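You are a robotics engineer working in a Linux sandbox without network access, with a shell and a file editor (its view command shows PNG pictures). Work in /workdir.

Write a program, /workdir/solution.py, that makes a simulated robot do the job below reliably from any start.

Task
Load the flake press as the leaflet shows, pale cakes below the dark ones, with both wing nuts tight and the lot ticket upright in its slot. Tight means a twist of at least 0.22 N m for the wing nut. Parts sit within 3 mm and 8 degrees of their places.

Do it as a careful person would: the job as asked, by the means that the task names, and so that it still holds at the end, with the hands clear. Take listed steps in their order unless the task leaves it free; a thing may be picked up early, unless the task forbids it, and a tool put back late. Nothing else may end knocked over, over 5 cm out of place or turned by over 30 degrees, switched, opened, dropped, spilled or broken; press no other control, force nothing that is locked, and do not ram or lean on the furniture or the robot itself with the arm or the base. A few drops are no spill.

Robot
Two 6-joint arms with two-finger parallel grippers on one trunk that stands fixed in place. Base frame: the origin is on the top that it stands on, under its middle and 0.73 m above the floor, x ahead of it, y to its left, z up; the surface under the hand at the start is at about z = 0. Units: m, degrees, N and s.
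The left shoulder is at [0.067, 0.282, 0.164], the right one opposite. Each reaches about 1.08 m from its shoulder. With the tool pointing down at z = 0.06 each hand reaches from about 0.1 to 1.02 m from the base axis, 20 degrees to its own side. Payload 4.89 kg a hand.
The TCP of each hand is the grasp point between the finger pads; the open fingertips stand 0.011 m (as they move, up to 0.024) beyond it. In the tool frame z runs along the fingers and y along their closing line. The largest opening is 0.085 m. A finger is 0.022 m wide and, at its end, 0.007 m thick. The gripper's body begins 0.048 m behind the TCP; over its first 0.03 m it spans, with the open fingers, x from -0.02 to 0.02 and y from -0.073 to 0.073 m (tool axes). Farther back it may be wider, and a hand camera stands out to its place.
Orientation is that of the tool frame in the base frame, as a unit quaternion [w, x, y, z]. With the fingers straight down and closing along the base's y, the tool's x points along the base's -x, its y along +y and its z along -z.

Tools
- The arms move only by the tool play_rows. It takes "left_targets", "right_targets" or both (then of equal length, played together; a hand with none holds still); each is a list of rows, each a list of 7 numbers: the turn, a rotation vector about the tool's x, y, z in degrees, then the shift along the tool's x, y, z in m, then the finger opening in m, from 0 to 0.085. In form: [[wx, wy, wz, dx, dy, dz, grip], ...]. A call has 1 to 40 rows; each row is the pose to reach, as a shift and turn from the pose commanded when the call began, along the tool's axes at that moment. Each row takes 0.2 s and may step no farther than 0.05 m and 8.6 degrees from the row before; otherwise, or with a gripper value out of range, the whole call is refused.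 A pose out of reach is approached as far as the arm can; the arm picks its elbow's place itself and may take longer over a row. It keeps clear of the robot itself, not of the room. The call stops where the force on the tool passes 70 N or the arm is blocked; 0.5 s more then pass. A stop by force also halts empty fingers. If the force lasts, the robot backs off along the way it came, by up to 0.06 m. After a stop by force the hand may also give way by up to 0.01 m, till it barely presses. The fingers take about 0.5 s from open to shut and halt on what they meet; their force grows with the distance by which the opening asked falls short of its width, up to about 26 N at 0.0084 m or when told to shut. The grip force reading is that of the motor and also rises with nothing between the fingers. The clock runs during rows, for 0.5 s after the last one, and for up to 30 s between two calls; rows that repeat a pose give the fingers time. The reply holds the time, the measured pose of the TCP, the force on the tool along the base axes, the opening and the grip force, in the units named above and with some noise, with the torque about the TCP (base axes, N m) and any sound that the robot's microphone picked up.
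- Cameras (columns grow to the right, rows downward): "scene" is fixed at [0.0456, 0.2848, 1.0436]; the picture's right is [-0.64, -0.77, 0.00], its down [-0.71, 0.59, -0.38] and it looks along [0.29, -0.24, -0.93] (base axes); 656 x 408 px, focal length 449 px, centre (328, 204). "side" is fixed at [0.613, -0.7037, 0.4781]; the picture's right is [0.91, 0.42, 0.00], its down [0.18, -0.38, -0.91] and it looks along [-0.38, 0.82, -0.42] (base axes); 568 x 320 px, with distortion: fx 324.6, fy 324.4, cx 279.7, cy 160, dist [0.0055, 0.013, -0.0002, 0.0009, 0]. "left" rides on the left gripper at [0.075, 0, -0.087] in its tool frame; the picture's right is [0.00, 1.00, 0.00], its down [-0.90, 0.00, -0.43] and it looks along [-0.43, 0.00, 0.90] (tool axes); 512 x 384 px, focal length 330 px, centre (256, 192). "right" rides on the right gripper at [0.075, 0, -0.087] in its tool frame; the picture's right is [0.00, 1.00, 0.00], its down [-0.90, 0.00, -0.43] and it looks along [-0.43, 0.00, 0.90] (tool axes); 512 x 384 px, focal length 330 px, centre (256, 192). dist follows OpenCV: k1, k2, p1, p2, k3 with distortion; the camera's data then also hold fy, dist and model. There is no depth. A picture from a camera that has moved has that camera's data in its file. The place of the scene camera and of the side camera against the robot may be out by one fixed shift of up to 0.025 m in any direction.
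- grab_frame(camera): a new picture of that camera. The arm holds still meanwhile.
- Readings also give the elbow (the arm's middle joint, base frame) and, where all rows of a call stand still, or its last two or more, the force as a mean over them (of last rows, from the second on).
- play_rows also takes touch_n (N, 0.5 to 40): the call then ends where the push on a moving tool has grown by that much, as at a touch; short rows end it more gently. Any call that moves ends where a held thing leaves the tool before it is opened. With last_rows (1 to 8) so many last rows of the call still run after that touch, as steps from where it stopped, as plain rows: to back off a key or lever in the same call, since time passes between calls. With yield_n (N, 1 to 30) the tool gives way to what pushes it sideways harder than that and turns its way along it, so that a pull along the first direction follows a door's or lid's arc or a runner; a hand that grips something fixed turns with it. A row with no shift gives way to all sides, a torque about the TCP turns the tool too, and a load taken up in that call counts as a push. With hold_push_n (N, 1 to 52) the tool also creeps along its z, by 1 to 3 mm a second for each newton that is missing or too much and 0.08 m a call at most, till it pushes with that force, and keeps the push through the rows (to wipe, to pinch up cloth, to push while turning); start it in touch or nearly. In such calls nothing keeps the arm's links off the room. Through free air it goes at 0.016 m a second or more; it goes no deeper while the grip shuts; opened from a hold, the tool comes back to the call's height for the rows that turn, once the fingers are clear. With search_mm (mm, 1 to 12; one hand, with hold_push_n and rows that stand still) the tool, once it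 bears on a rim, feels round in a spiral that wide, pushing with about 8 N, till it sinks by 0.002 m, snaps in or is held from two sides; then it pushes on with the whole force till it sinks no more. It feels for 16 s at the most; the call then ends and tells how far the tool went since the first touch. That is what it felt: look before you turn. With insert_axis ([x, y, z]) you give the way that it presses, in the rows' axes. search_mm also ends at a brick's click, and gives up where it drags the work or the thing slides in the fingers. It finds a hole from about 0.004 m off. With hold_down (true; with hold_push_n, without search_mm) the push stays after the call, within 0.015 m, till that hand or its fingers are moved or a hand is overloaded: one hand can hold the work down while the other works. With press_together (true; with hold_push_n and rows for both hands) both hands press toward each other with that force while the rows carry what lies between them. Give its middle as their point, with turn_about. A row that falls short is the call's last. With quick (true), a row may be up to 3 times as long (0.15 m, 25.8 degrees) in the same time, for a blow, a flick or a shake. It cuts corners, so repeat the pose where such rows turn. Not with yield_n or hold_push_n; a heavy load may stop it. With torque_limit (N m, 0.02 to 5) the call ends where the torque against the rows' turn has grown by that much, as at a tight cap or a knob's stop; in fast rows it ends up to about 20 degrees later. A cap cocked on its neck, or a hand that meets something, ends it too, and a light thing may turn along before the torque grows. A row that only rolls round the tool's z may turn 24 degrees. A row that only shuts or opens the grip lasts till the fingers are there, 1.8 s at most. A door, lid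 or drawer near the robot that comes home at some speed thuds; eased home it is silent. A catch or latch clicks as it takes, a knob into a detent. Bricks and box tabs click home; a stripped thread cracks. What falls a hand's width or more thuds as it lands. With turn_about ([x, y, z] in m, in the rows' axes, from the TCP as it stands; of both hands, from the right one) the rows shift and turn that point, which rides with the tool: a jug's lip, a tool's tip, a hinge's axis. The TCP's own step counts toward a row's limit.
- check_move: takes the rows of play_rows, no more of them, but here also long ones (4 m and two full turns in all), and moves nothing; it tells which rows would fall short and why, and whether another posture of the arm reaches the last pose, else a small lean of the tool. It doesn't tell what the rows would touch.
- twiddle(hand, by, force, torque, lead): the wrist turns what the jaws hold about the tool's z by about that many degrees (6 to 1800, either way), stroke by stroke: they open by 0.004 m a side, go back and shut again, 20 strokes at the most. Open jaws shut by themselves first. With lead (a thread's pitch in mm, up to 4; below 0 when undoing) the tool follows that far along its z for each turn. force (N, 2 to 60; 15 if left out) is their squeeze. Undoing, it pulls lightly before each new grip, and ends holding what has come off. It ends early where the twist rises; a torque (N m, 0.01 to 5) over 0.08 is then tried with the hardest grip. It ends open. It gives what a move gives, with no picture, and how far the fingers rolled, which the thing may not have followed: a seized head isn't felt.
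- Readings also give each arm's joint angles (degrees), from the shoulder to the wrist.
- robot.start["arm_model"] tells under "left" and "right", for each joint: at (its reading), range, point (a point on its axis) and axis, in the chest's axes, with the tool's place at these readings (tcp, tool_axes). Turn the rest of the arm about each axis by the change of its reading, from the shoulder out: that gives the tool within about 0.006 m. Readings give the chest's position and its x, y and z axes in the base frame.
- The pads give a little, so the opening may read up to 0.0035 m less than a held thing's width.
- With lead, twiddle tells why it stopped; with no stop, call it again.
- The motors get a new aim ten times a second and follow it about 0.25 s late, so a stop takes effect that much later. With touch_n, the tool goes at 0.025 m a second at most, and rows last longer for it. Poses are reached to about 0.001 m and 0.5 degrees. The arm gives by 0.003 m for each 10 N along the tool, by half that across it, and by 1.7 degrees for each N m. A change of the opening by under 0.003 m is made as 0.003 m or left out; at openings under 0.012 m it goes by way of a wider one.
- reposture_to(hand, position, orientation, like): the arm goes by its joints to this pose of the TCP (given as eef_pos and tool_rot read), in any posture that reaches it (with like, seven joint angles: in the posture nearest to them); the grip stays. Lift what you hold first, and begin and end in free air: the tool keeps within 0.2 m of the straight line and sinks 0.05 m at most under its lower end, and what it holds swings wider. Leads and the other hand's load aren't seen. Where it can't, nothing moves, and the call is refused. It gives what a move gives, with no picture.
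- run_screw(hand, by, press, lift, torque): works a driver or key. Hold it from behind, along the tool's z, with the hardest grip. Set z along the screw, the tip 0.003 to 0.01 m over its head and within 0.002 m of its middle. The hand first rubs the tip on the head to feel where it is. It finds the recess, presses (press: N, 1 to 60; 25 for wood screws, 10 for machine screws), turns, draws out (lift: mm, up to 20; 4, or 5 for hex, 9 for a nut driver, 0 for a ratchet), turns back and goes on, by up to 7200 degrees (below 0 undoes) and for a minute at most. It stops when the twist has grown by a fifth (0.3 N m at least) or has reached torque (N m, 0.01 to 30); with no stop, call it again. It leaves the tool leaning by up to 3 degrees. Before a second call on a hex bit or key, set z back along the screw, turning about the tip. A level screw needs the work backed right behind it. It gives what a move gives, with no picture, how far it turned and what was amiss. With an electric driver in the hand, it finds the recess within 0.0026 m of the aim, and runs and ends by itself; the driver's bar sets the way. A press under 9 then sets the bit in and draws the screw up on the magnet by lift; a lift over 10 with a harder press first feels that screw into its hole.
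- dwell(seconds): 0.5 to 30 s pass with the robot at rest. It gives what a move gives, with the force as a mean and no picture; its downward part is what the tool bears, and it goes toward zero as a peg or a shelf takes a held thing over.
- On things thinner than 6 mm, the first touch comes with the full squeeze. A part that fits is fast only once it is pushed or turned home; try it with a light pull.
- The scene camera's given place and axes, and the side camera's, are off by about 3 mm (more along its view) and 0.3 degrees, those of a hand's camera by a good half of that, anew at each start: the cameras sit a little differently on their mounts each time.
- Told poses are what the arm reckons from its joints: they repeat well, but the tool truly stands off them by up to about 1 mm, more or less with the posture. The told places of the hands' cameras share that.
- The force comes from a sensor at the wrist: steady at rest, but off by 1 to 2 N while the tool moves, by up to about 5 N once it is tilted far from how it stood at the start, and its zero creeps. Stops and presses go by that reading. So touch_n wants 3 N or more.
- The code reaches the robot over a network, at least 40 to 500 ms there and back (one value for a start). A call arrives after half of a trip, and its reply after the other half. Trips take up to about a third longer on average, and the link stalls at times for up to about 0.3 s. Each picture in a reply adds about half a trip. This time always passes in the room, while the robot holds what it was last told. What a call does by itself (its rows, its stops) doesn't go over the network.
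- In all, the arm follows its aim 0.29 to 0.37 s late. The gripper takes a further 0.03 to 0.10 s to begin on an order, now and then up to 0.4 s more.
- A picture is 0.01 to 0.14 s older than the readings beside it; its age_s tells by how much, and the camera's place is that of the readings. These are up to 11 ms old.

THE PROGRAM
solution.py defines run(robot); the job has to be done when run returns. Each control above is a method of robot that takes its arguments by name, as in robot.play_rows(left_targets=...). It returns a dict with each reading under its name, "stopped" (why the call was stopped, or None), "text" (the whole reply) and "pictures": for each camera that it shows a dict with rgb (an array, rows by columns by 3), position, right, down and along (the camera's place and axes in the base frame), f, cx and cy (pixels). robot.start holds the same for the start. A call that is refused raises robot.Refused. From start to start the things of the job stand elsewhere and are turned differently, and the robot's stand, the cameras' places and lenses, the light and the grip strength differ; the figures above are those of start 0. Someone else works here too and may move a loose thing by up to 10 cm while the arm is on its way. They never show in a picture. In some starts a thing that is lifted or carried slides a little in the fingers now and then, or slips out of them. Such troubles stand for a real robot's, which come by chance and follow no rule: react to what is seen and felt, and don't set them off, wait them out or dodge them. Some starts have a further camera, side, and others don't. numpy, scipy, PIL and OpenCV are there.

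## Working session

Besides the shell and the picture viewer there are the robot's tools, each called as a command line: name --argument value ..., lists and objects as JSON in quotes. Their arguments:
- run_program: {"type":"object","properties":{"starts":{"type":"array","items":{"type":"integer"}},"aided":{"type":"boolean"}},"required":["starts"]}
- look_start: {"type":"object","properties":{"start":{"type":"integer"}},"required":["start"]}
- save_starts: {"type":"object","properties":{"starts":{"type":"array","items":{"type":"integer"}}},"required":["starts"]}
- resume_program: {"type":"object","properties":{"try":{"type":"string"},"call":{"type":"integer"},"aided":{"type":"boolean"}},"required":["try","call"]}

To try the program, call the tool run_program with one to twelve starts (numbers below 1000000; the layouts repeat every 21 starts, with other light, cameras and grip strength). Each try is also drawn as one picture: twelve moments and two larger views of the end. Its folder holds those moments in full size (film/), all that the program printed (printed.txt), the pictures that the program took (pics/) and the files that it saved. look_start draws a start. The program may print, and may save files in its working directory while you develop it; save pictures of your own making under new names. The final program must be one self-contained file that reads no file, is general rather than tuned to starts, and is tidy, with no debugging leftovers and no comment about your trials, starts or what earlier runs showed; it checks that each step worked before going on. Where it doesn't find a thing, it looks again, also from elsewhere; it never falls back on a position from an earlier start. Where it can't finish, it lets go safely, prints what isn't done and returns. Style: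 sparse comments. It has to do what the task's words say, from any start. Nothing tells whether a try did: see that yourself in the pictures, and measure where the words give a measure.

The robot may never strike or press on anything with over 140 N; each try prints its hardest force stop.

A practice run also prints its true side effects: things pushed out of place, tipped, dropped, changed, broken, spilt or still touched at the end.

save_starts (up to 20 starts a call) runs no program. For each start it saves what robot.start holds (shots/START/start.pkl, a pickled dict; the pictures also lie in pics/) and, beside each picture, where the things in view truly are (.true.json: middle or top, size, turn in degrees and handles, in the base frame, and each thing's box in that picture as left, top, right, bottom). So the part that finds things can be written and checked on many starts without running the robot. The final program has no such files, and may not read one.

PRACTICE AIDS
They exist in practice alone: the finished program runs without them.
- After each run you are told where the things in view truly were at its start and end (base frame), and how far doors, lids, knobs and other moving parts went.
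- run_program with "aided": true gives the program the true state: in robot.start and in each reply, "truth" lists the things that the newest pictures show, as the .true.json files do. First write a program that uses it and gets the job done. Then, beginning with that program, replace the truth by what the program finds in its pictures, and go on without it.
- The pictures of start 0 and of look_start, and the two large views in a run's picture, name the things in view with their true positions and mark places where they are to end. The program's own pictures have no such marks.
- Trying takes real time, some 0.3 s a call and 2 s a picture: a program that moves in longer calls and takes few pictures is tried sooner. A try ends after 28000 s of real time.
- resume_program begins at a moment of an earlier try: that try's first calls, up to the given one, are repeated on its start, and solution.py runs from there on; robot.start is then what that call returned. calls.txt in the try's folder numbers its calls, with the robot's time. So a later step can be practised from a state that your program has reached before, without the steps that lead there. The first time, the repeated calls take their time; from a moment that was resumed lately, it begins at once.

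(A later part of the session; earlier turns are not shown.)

```bash
cd /workdir/runs; ls 072_start700010; for s in 700003 700009 700010 700011; do echo == $s; cat 072_start$s/printed.txt | cut -c1-200 | tail -8; grep -n -i -E "thud|crack|left the tool|leaves" 072_start$s/calls.txt | cut -c1-220 | head; done; ls /tmp/*.py | head -60
```

```text
calls.txt
film
film.png
pics
printed.txt
solution.py
== 700003
Setback: the lot ticket has slipped out of the fingers.
The press is loaded.
== 700009
Setback: the pale cake has been moved.
Setback: no follower block is in sight.
Setback: the follower block has slipped out of the fingers.
The press is loaded.
== 700010
Setback: the dark cake does not show in its place.
The press is loaded.
== 700011
Setback: the dark cake has slipped out of the fingers.
Setback: the wing nut has been moved.
The press is loaded.
/tmp/calls.py
/tmp/col.py
/tmp/final_v1.py
/tmp/final_v2.py
/tmp/final_v3.py
/tmp/final_v4.py
/tmp/hook.py
/tmp/hook2.py
/tmp/hook3.py
/tmp/keep.py
/tmp/mont2.py
/tmp/overpress.py
/tmp/overpress2.py
/tmp/p1.py
/tmp/p2.py
/tmp/pre3.py
/tmp/pre_pale.py
/tmp/preseat.py
/tmp/probe1.py
/tmp/s137.py
/tmp/sc.py
/tmp/solution_keep.py
/tmp/sum.py
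/tmp/sweep.py
/tmp/t.py
/tmp/t1.py
/tmp/t10.py
/tmp/t11.py
/tmp/t12.py
/tmp/t2.py
/tmp/t20.py
/tmp/t21.py
/tmp/t22.py
/tmp/t23.py
/tmp/t3.py
/tmp/t30.py
/tmp/t31.py
/tmp/t32.py
/tmp/t33.py
/tmp/t34.py
/tmp/t35.py
/tmp/t4.py
/tmp/t40.py
/tmp/t41.py
/tmp/t5.py
/tmp/t50.py
/tmp/t51.py
/tmp/t52.py
/tmp/t53.py
/tmp/t54.py
/tmp/t55.py
/tmp/t56.py
/tmp/t6.py
/tmp/t60.py
/tmp/t61.py
/tmp/t62.py
/tmp/t63.py
/tmp/t64.py
/tmp/t7.py
/tmp/t8.py
```

View /workdir/runs/072_start700010/film.png

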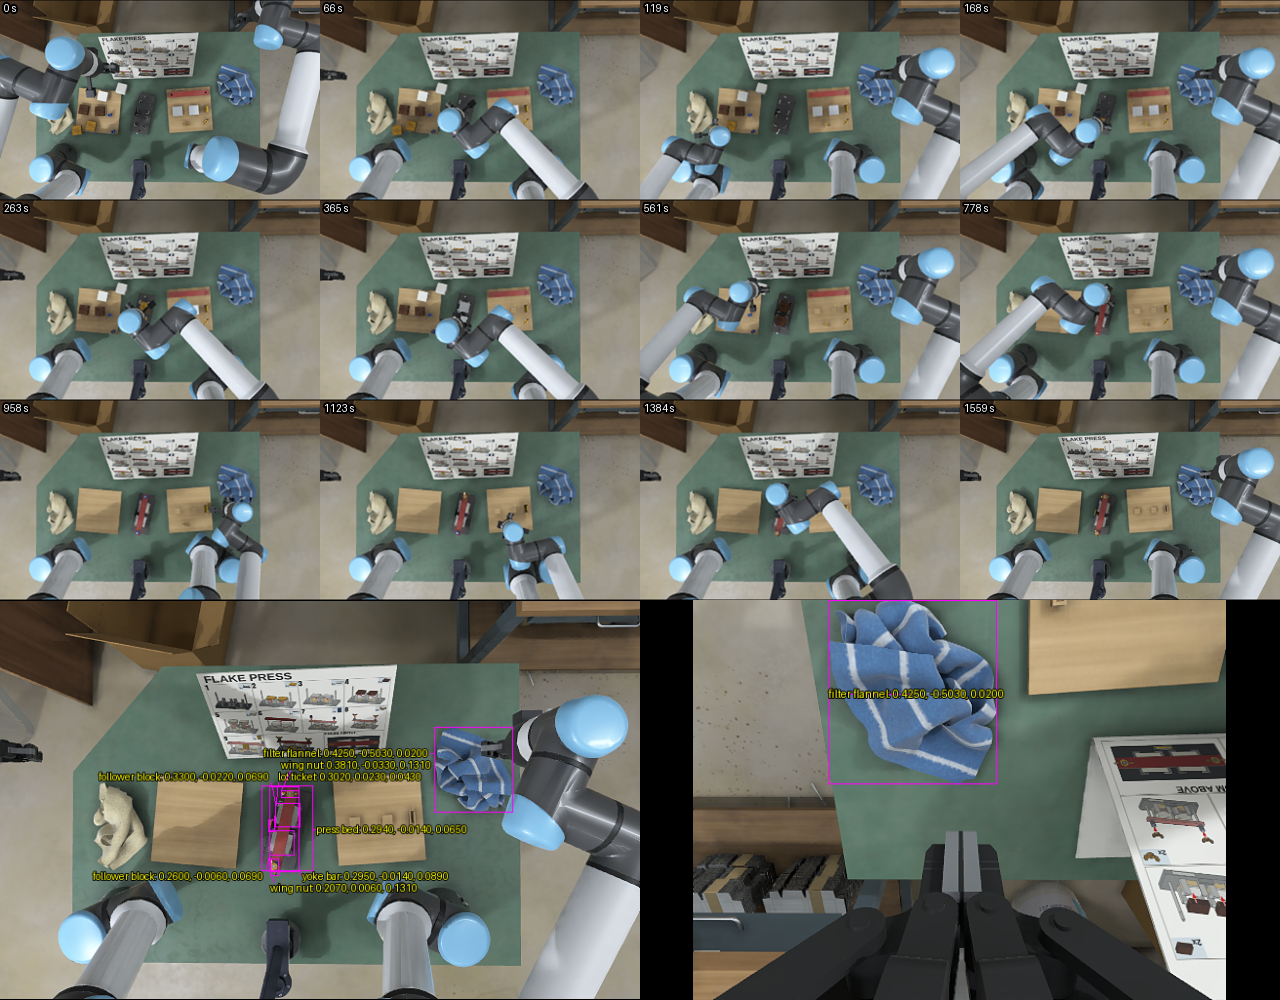

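run_program --starts '[700012,700013,700014,700015,700016,700017,700018,700019,700020]'

```text
start 700012: the program ran to its end; ended at 1496 s after 843 calls; force stops 0; side effects: none; picture: runs/073_start700012/film.png
truly, at the start (base frame, m): press bed middle [0.315, -0.015, 0.065], turned -90.0 degrees; pale leaf cake middle [0.209, 0.293, 0.019], turned 145.0 degrees; dark leaf cake middle [0.315, 0.3, 0.019], turned -95.0 degrees; parting plate middle [0.317, -0.192, 0.023], turned -91.0 degrees; follower block middle [0.409, 0.319, 0.025], turned -179.0 degrees; die spring middle [0.454, 0.133, 0.009], turned -89.0 degrees; pale leaf cake middle [0.233, 0.215, 0.019], turned -85.0 degrees; dark leaf cake middle [0.315, 0.215, 0.019], turned -85.0 degrees; parting plate middle [0.316, -0.277, 0.023], turned -91.0 degrees; follower block middle [0.385, 0.192, 0.025], turned -165.0 degrees; die spring middle [0.218, 0.148, 0.024], turned 145.0 degrees; yoke bar middle [0.404, -0.258, 0.017], turned -91.0 degrees; lot ticket middle [0.318, -0.342, 0.036], turned 179.0 degrees; wing nut middle [0.213, -0.202, 0.022], turned 11.0 degrees; wing nut middle [0.225, -0.275, 0.022], turned -137.0 degrees; flake press leaflet middle [0.579, 0.102, 0.133], turned -89.0 degrees
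truly, at the end (base frame, m): press bed middle [0.314, -0.015, 0.065], turned -90.0 degrees; pale leaf cake middle [0.314, -0.051, 0.026], turned -90.0 degrees; dark leaf cake middle [0.314, -0.051, 0.047], turned 179.0 degrees; parting plate middle [0.313, -0.051, 0.036], turned 0.0 degrees; follower block middle [0.314, -0.051, 0.069], turned 90.0 degrees; die spring middle [0.315, 0.074, 0.108], turned -74.0 degrees; pale leaf cake middle [0.313, 0.02, 0.026], turned 180.0 degrees; dark leaf cake middle [0.314, 0.021, 0.047], turned 179.0 degrees; parting plate middle [0.315, 0.021, 0.036], turned -91.0 degrees; follower block middle [0.314, 0.021, 0.069], turned 90.0 degrees; die spring middle [0.312, -0.104, 0.108], turned 127.0 degrees; yoke bar middle [0.313, -0.015, 0.089], turned -91.0 degrees; lot ticket middle [0.276, -0.015, 0.043], turned -90.0 degrees; wing nut middle [0.314, 0.074, 0.131], turned 66.0 degrees; wing nut middle [0.313, -0.104, 0.131], turned 13.0 degrees; filter flannel middle [0.425, -0.503, 0.02], its own corners [[0.413, -0.508, 0.001], [0.348, -0.59, 0.01], [0.378, -0.591, 0.041], [0.547, -0.441, 0.001]], 26% lying open
The press is loaded.

start 700013: the program ran to its end; ended at 1676 s after 939 calls; force stops 0; side effects: none; picture: runs/073_start700013/film.png
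truly, at the start (base frame, m): press bed middle [0.355, -0.043, 0.065], turned 17.0 degrees; pale leaf cake middle [0.233, 0.3, 0.019], turned -95.0 degrees; dark leaf cake middle [0.202, 0.113, 0.019], turned -77.0 degrees; parting plate middle [0.312, -0.185, 0.023], turned -90.0 degrees; follower block middle [0.397, 0.3, 0.025], turned -90.0 degrees; die spring middle [0.292, 0.128, 0.024], turned -77.0 degrees; pale leaf cake middle [0.233, 0.215, 0.019], turned -85.0 degrees; dark leaf cake middle [0.309, 0.307, 0.019], turned 66.0 degrees; parting plate middle [0.312, -0.27, 0.023], turned -90.0 degrees; follower block middle [0.414, 0.221, 0.025], turned -167.0 degrees; die spring middle [0.367, 0.155, 0.024], turned 57.0 degrees; yoke bar middle [0.412, -0.286, 0.017], turned -99.0 degrees; lot ticket middle [0.315, -0.335, 0.036], turned 180.0 degrees; wing nut middle [0.233, -0.19, 0.022], turned 90.0 degrees; wing nut middle [0.251, -0.282, 0.022], turned -38.0 degrees; flake press leaflet middle [0.608, 0.013, 0.133], turned -92.0 degrees
truly, at the end (base frame, m): press bed middle [0.354, -0.043, 0.065], turned 17.0 degrees; pale leaf cake middle [0.321, -0.054, 0.026], turned -73.0 degrees; dark leaf cake middle [0.319, -0.055, 0.047], turned 16.0 degrees; parting plate middle [0.32, -0.054, 0.036], turned -73.0 degrees; follower block middle [0.389, -0.034, 0.069], turned -74.0 degrees; die spring middle [0.44, -0.018, 0.108], turned -90.0 degrees; pale leaf cake middle [0.389, -0.033, 0.026], turned 106.0 degrees; dark leaf cake middle [0.389, -0.033, 0.047], turned 107.0 degrees; parting plate middle [0.389, -0.033, 0.036], turned -163.0 degrees; follower block middle [0.32, -0.054, 0.069], turned -164.0 degrees; die spring middle [0.269,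 -0.069, 0.108], turned 21.0 degrees; yoke bar middle [0.354, -0.044, 0.089], turned -164.0 degrees; lot ticket middle [0.365, -0.079, 0.043], turned -163.0 degrees; wing nut middle [0.269, -0.069, 0.131], turned 86.0 degrees; wing nut middle [0.44, -0.018, 0.131], turned 1.0 degrees; filter flannel middle [0.425, -0.503, 0.02], its own corners [[0.413, -0.508, 0.001], [0.348, -0.59, 0.01], [0.378, -0.591, 0.041], [0.547, -0.441, 0.001]], 26% lying open
Setback: the yoke bar has slipped out of the fingers.
Setback: the wing nut has slipped out of the fingers.
The press is loaded.

start 700014: the program ran to its end; ended at 1641 s after 899 calls; force stops 0; side effects: none; picture: runs/073_start700014/film.png
truly, at the start (base frame, m): press bed middle [0.279, 0.089, 0.065], turned -25.0 degrees; pale leaf cake middle [0.233, 0.4, 0.019], turned -95.0 degrees; dark leaf cake middle [0.315, 0.4, 0.019], turned -95.0 degrees; parting plate middle [0.312, -0.085, 0.023], turned -90.0 degrees; follower block middle [0.412, 0.4, 0.025], turned 1.0 degrees; die spring middle [0.236, 0.253, 0.024], turned 8.0 degrees; pale leaf cake middle [0.196, 0.327, 0.018], turned 27.0 degrees; dark leaf cake middle [0.315, 0.315, 0.019], turned -85.0 degrees; parting plate middle [0.312, -0.17, 0.023], turned -90.0 degrees; follower block middle [0.419, 0.24, 0.025], turned 105.0 degrees; die spring middle [0.32, 0.222, 0.024], turned -129.0 degrees; yoke bar middle [0.422, -0.193, 0.017], turned 109.0 degrees; lot ticket middle [0.315, -0.235, 0.036], turned -180.0 degrees; wing nut middle [0.233, -0.09, 0.022], turned 90.0 degrees; wing nut middle [0.177, -0.186, 0.007], turned 88.0 degrees; flake press leaflet middle [0.587, 0.046, 0.133], turned -91.0 degrees
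truly, at the end (base frame, m): press bed middle [0.278, 0.088, 0.065], turned -25.0 degrees; pale leaf cake middle [0.246, 0.102, 0.026], turned -115.0 degrees; dark leaf cake middle [0.311, 0.072, 0.047], turned -114.0 degrees; parting plate middle [0.245, 0.102, 0.036], turned -115.0 degrees; follower block middle [0.311, 0.073, 0.069], turned -24.0 degrees; die spring middle [0.36, 0.051, 0.108], turned -21.0 degrees; pale leaf cake middle [0.311, 0.072, 0.026], turned 66.0 degrees; dark leaf cake middle [0.246, 0.102, 0.047], turned -114.0 degrees; parting plate middle [0.311, 0.073, 0.036], turned 156.0 degrees; follower block middle [0.245, 0.103, 0.069], turned 66.0 degrees; die spring middle [0.197, 0.125, 0.108], turned -156.0 degrees; yoke bar middle [0.278, 0.088, 0.089], turned 155.0 degrees; lot ticket middle [0.263, 0.053, 0.043], turned 155.0 degrees; wing nut middle [0.197, 0.125, 0.131], turned 131.0 degrees; wing nut middle [0.359, 0.051, 0.131], turned 21.0 degrees; filter flannel middle [0.425, -0.403, 0.02], its own corners [[0.413, -0.408, 0.001], [0.348, -0.49, 0.01], [0.378, -0.491, 0.041], [0.548, -0.341, 0.001]], 26% lying open
Setback: the fingers met something on their way to the pale cake.
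Setback: the wing nut has slipped out of the fingers.
The press is loaded.

start 700015: the program ran to its end; ended at 1448 s after 842 calls; force stops 0; side effects: none; picture: runs/073_start700015/film.png
truly, at the start (base frame, m): press bed middle [0.315, -0.027, 0.065], turned -14.0 degrees; pale leaf cake middle [0.196, 0.306, 0.018], turned -69.0 degrees; dark leaf cake middle [0.202, 0.139, 0.019], turned -130.0 degrees; parting plate middle [0.312, -0.185, 0.023], turned -90.0 degrees; follower block middle [0.44, 0.241, 0.023], turned -56.0 degrees; die spring middle [0.299, 0.13, 0.024], turned -152.0 degrees; pale leaf cake middle [0.352, 0.31, 0.019], turned -102.0 degrees; dark leaf cake middle [0.315, 0.215, 0.019], turned -85.0 degrees; parting plate middle [0.312, -0.27, 0.023], turned -90.0 degrees; follower block middle [0.424, 0.151, 0.025], turned -61.0 degrees; die spring middle [0.224, 0.213, 0.024], turned 79.0 degrees; yoke bar middle [0.4, -0.25, 0.017], turned -90.0 degrees; lot ticket middle [0.315, -0.335, 0.036], turned 180.0 degrees; wing nut middle [0.266, -0.343, 0.022], turned -17.0 degrees; wing nut middle [0.225, -0.192, 0.022], turned -91.0 degrees; flake press leaflet middle [0.604, 0.054, 0.133], turned -90.0 degrees
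truly, at the end (base frame, m): press bed middle [0.314, -0.028, 0.065], turned -15.0 degrees; pale leaf cake middle [0.349, -0.038, 0.026], turned 165.0 degrees; dark leaf cake middle [0.28, -0.019, 0.047], turned -105.0 degrees; parting plate middle [0.28, -0.019, 0.036], turned -105.0 degrees; follower block middle [0.349, -0.038, 0.069], turned -105.0 degrees; die spring middle [0.401, -0.051, 0.108], turned -164.0 degrees; pale leaf cake middle [0.28, -0.019, 0.026], turned -105.0 degrees; dark leaf cake middle [0.349, -0.038, 0.047], turned -105.0 degrees; parting plate middle [0.349, -0.037, 0.036], turned 165.0 degrees; follower block middle [0.279, -0.019, 0.069], turned -15.0 degrees; die spring middle [0.228, -0.006, 0.108], turned 52.0 degrees; yoke bar middle [0.314, -0.028, 0.089], turned 165.0 degrees; lot ticket middle [0.304, -0.064, 0.043], turned 165.0 degrees; wing nut middle [0.4, -0.05, 0.131], turned 174.0 degrees; wing nut middle [0.228, -0.005, 0.131], turned -77.0 degrees; filter flannel middle [0.425, -0.503, 0.02], its own corners [[0.413, -0.508, 0.001], [0.348, -0.59, 0.01], [0.378, -0.591, 0.041], [0.547, -0.441, 0.001]], 26% lying open
The press is loaded.

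start 700016: the program ran to its end; ended at 1400 s after 861 calls; force stops 0; side effects: none; picture: runs/073_start700016/film.png
truly, at the start (base frame, m): press bed middle [0.335, -0.021, 0.065], turned 32.0 degrees; pale leaf cake middle [0.233, 0.319, 0.019], turned 114.0 degrees; dark leaf cake middle [0.315, 0.3, 0.019], turned -95.0 degrees; parting plate middle [0.312, -0.185, 0.023], turned -90.0 degrees; follower block middle [0.397, 0.3, 0.025], turned -90.0 degrees; die spring middle [0.22, 0.122, 0.024], turned -151.0 degrees; pale leaf cake middle [0.222, 0.218, 0.019], turned -118.0 degrees; dark leaf cake middle [0.315, 0.215, 0.019], turned -85.0 degrees; parting plate middle [0.312, -0.27, 0.023], turned -90.0 degrees; follower block middle [0.428, 0.223, 0.025], turned 167.0 degrees; die spring middle [0.386, 0.133, 0.024], turned 3.0 degrees; yoke bar middle [0.4, -0.25, 0.017], turned -90.0 degrees; lot ticket middle [0.315, -0.335, 0.036], turned 180.0 degrees; wing nut middle [0.21, -0.205, 0.022], turned 175.0 degrees; wing nut middle [0.215, -0.249, 0.022], turned 53.0 degrees; flake press leaflet middle [0.61, -0.024, 0.133], turned -92.0 degrees
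truly, at the end (base frame, m): press bed middle [0.336, -0.023, 0.065], turned 31.0 degrees; pale leaf cake middle [0.305, -0.042, 0.026], turned -149.0 degrees; dark leaf cake middle [0.367, -0.004, 0.047], turned -59.0 degrees; parting plate middle [0.305, -0.042, 0.036], turned -59.0 degrees; follower block middle [0.367, -0.004, 0.069], turned -59.0 degrees; die spring middle [0.26, -0.068, 0.108], turned -166.0 degrees; pale leaf cake middle [0.366, -0.004, 0.026], turned 121.0 degrees; dark leaf cake middle [0.304, -0.041, 0.047], turned -59.0 degrees; parting plate middle [0.366, -0.004, 0.036], turned -149.0 degrees; follower block middle [0.305, -0.042, 0.069], turned -149.0 degrees; die spring middle [0.413, 0.023, 0.108], turned -10.0 degrees; yoke bar middle [0.335, -0.023, 0.089], turned -149.0 degrees; lot ticket middle [0.355, -0.055, 0.043], turned -148.0 degrees; wing nut middle [0.412, 0.023, 0.131], turned -25.0 degrees; wing nut middle [0.259, -0.068, 0.131], turned 99.0 degrees; filter flannel middle [0.425, -0.503, 0.02], its own corners [[0.413, -0.508, 0.001], [0.348, -0.59, 0.01], [0.378, -0.591, 0.041], [0.547, -0.441, 0.001]], 26% lying open
Setback: the parting plate has slipped out of the fingers.
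The press is loaded.

start 700017: the program ran to its end; ended at 1358 s after 834 calls; force stops 0; side effects: none; picture: runs/073_start700017/film.png
truly, at the start (base frame, m): press bed middle [0.275, -0.016, 0.065], turned 157.0 degrees; pale leaf cake middle [0.205, 0.318, 0.019], turned -15.0 degrees; dark leaf cake middle [0.315, 0.3, 0.019], turned -95.0 degrees; parting plate middle [0.312, -0.185, 0.023], turned -90.0 degrees; follower block middle [0.397, 0.3, 0.025], turned -90.0 degrees; die spring middle [0.326, 0.152, 0.024], turned 75.0 degrees; pale leaf cake middle [0.202, 0.164, 0.019], turned 135.0 degrees; dark leaf cake middle [0.315, 0.215, 0.019], turned -85.0 degrees; parting plate middle [0.312, -0.27, 0.023], turned -90.0 degrees; follower block middle [0.397, 0.215, 0.025], turned -90.0 degrees; die spring middle [0.217, 0.231, 0.024], turned 151.0 degrees; yoke bar middle [0.4, -0.25, 0.017], turned -90.0 degrees; lot ticket middle [0.315, -0.335, 0.036], turned 180.0 degrees; wing nut middle [0.233, -0.19, 0.022], turned 90.0 degrees; wing nut middle [0.237, -0.322, 0.022], turned -39.0 degrees; flake press leaflet middle [0.594, 0.049, 0.133], turned -85.0 degrees
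truly, at the end (base frame, m): press bed middle [0.274, -0.017, 0.065], turned 157.0 degrees; pale leaf cake middle [0.241, -0.003, 0.026], turned -23.0 degrees; dark leaf cake middle [0.308, -0.031, 0.047], turned -113.0 degrees; parting plate middle [0.241, -0.003, 0.036], turned -113.0 degrees; follower block middle [0.308, -0.031, 0.069], turned -113.0 degrees; die spring middle [0.192, 0.018, 0.108], turned 49.0 degrees; pale leaf cake middle [0.308, -0.031, 0.026], turned -23.0 degrees; dark leaf cake middle [0.242, -0.003, 0.047], turned -113.0 degrees; parting plate middle [0.307, -0.031, 0.036], turned 157.0 degrees; follower block middle [0.242, -0.003, 0.069], turned -113.0 degrees; die spring middle [0.356, -0.053, 0.108], turned 127.0 degrees; yoke bar middle [0.274, -0.017, 0.089], turned -23.0 degrees; lot ticket middle [0.289, 0.018, 0.043], turned 157.0 degrees; wing nut middle [0.193, 0.018, 0.131], turned 179.0 degrees; wing nut middle [0.356, -0.052, 0.131], turned 109.0 degrees; filter flannel middle [0.425, -0.503, 0.02], its own corners [[0.413, -0.508, 0.001], [0.348, -0.59, 0.01], [0.378, -0.591, 0.041], [0.547, -0.441, 0.001]], 26% lying open
Setback: the yoke bar has been moved.
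The press is loaded.

start 700018: the program ran to its end; ended at 1381 s after 853 calls; force stops 0; side effects: none; picture: runs/073_start700018/film.png
truly, at the start (base frame, m): press bed middle [0.357, 0.109, 0.065], turned 176.0 degrees; pale leaf cake middle [0.316, 0.304, 0.019], turned -18.0 degrees; dark leaf cake middle [0.336, 0.4, 0.019], turned 129.0 degrees; parting plate middle [0.312, -0.085, 0.023], turned -90.0 degrees; follower block middle [0.428, 0.392, 0.025], turned -11.0 degrees; die spring middle [0.399, 0.244, 0.024], turned -144.0 degrees; pale leaf cake middle [0.204, 0.22, 0.019], turned 148.0 degrees; dark leaf cake middle [0.228, 0.311, 0.019], turned 22.0 degrees; parting plate middle [0.312, -0.17, 0.023], turned -90.0 degrees; follower block middle [0.397, 0.315, 0.025], turned -90.0 degrees; die spring middle [0.326, 0.187, 0.009], turned -179.0 degrees; yoke bar middle [0.428, -0.177, 0.017], turned 87.0 degrees; lot ticket middle [0.315, -0.235, 0.036], turned 180.0 degrees; wing nut middle [0.255, -0.106, 0.022], turned -98.0 degrees; wing nut middle [0.374, -0.238, 0.022], turned 52.0 degrees; flake press leaflet middle [0.583, 0.082, 0.133], turned -91.0 degrees
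truly, at the end (base frame, m): press bed middle [0.356, 0.109, 0.065], turned 176.0 degrees; pale leaf cake middle [0.32, 0.111, 0.026], turned -4.0 degrees; dark leaf cake middle [0.393, 0.106, 0.047], turned 86.0 degrees; parting plate middle [0.32, 0.111, 0.036], turned -94.0 degrees; follower block middle [0.392, 0.106, 0.069], turned -4.0 degrees; die spring middle [0.268, 0.114, 0.107], turned -177.0 degrees; pale leaf cake middle [0.393, 0.105, 0.026], turned 86.0 degrees; dark leaf cake middle [0.321, 0.111, 0.047], turned 86.0 degrees; parting plate middle [0.392, 0.106, 0.036], turned 176.0 degrees; follower block middle [0.321, 0.111, 0.069], turned -94.0 degrees; die spring middle [0.445, 0.101, 0.108], turned -135.0 degrees; yoke bar middle [0.357, 0.108, 0.089], turned -4.0 degrees; lot ticket middle [0.359, 0.146, 0.043], turned 176.0 degrees; wing nut middle [0.445, 0.102, 0.131], turned -2.0 degrees; wing nut middle [0.267, 0.115, 0.131], turned 97.0 degrees; filter flannel middle [0.425, -0.403, 0.02], its own corners [[0.413, -0.408, 0.001], [0.348, -0.49, 0.01], [0.378, -0.491, 0.041], [0.547, -0.341, 0.001]], 26% lying open
Setback: the wing nut has been moved.
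The press is loaded.

start 700019: the program ran to its end; ended at 2046 s after 983 calls; force stops 0; side effects: none; picture: runs/073_start700019/film.png
truly, at the start (base frame, m): press bed middle [0.263, -0.002, 0.065], turned -26.0 degrees; pale leaf cake middle [0.219, 0.334, 0.019], turned -150.0 degrees; dark leaf cake middle [0.312, 0.311, 0.019], turned -94.0 degrees; parting plate middle [0.312, -0.185, 0.023], turned -90.0 degrees; follower block middle [0.422, 0.307, 0.025], turned -159.0 degrees; die spring middle [0.227, 0.152, 0.024], turned 155.0 degrees; pale leaf cake middle [0.236, 0.259, 0.019], turned -2.0 degrees; dark leaf cake middle [0.313, 0.226, 0.019], turned -84.0 degrees; parting plate middle [0.312, -0.27, 0.023], turned -90.0 degrees; follower block middle [0.319, 0.151, 0.025], turned 126.0 degrees; die spring middle [0.392, 0.165, 0.024], turned 12.0 degrees; yoke bar middle [0.436, -0.193, 0.015], turned 98.0 degrees; lot ticket middle [0.315, -0.335, 0.036], turned -180.0 degrees; wing nut middle [0.23, -0.308, 0.022], turned 125.0 degrees; wing nut middle [0.219, -0.25, 0.022], turned 18.0 degrees; fittings board middle [0.315, -0.25, 0.012], turned -90.0 degrees
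truly, at the end (base frame, m): press bed middle [0.262, -0.002, 0.065], turned -26.0 degrees; pale leaf cake middle [0.23, 0.013, 0.026], turned -116.0 degrees; dark leaf cake middle [0.295, -0.018, 0.047], turned -116.0 degrees; parting plate middle [0.23, 0.013, 0.036], turned -116.0 degrees; follower block middle [0.295, -0.019, 0.069], turned 154.0 degrees; die spring middle [0.183, 0.037, 0.108], turned 131.0 degrees; pale leaf cake middle [0.295, -0.018, 0.026], turned -115.0 degrees; dark leaf cake middle [0.229, 0.013, 0.047], turned -26.0 degrees; parting plate middle [0.295, -0.019, 0.036], turned 154.0 degrees; follower block middle [0.23, 0.014, 0.069], turned 155.0 degrees; die spring middle [0.342, -0.041, 0.108], turned -14.0 degrees; yoke bar middle [0.262, -0.001, 0.089], turned 154.0 degrees; lot ticket middle [0.246, -0.036, 0.043], turned 154.0 degrees; wing nut middle [0.342, -0.041, 0.131], turned -5.0 degrees; wing nut middle [0.182, 0.037, 0.131], turned 120.0 degrees; filter flannel middle [0.425, -0.503, 0.02], its own corners [[0.413, -0.508, 0.001], [0.348, -0.59, 0.01], [0.378, -0.591, 0.041], [0.548, -0.441, 0.001]], 26% lying open
Setback: the pale cake has slipped out of the fingers.
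Setback: the hand did not get to where it was going.
The press is loaded.

start 700020: the program ran to its end; ended at 1775 s after 916 calls; force stops 0; side effects: none; picture: runs/073_start700020/film.png
truly, at the start (base frame, m): press bed middle [0.338, -0.063, 0.065], turned -90.0 degrees; pale leaf cake middle [0.218, 0.241, 0.019], turned 0.0 degrees; dark leaf cake middle [0.315, 0.25, 0.019], turned -95.0 degrees; parting plate middle [0.312, -0.235, 0.023], turned -90.0 degrees; follower block middle [0.441, 0.24, 0.022], turned 103.0 degrees; die spring middle [0.282, 0.069, 0.024], turned 80.0 degrees; pale leaf cake middle [0.234, 0.146, 0.019], turned 110.0 degrees; dark leaf cake middle [0.328, 0.176, 0.019], turned -57.0 degrees; parting plate middle [0.312, -0.32, 0.023], turned -90.0 degrees; follower block middle [0.422, 0.117, 0.025], turned -144.0 degrees; die spring middle [0.334, 0.093, 0.024], turned 26.0 degrees; yoke bar middle [0.4, -0.3, 0.017], turned -90.0 degrees; lot ticket middle [0.315, -0.385, 0.036], turned 180.0 degrees; wing nut middle [0.203, -0.385, 0.022], turned 66.0 degrees; wing nut middle [0.171, -0.313, 0.007], turned -87.0 degrees; flake press leaflet middle [0.585, -0.094, 0.133], turned -91.0 degrees
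truly, at the end (base frame, m): press bed middle [0.337, -0.063, 0.065], turned -89.0 degrees; pale leaf cake middle [0.337, -0.028, 0.026], turned -89.0 degrees; dark leaf cake middle [0.338, -0.099, 0.047], turned -89.0 degrees; parting plate middle [0.338, -0.099, 0.036], turned 1.0 degrees; follower block middle [0.337, -0.099, 0.069], turned 1.0 degrees; die spring middle [0.339, -0.153, 0.108], turned 78.0 degrees; pale leaf cake middle [0.337, -0.1, 0.026], turned -89.0 degrees; dark leaf cake middle [0.336, -0.028, 0.047], turned -89.0 degrees; parting plate middle [0.336, -0.028, 0.036], turned 91.0 degrees; follower block middle [0.336, -0.027, 0.069], turned -179.0 degrees; die spring middle [0.336, 0.026, 0.108], turned 28.0 degrees; yoke bar middle [0.337, -0.064, 0.089], turned 91.0 degrees; lot ticket middle [0.299, -0.064, 0.043], turned -89.0 degrees; wing nut middle [0.336, 0.026, 0.131], turned -78.0 degrees; wing nut middle [0.338, -0.152, 0.131], turned 81.0 degrees; filter flannel middle [0.425, -0.553, 0.02], its own corners [[0.413, -0.558, 0.001], [0.348, -0.64, 0.01], [0.378, -0.641, 0.041], [0.547, -0.491, 0.001]], 26% lying open
The press is loaded.
```

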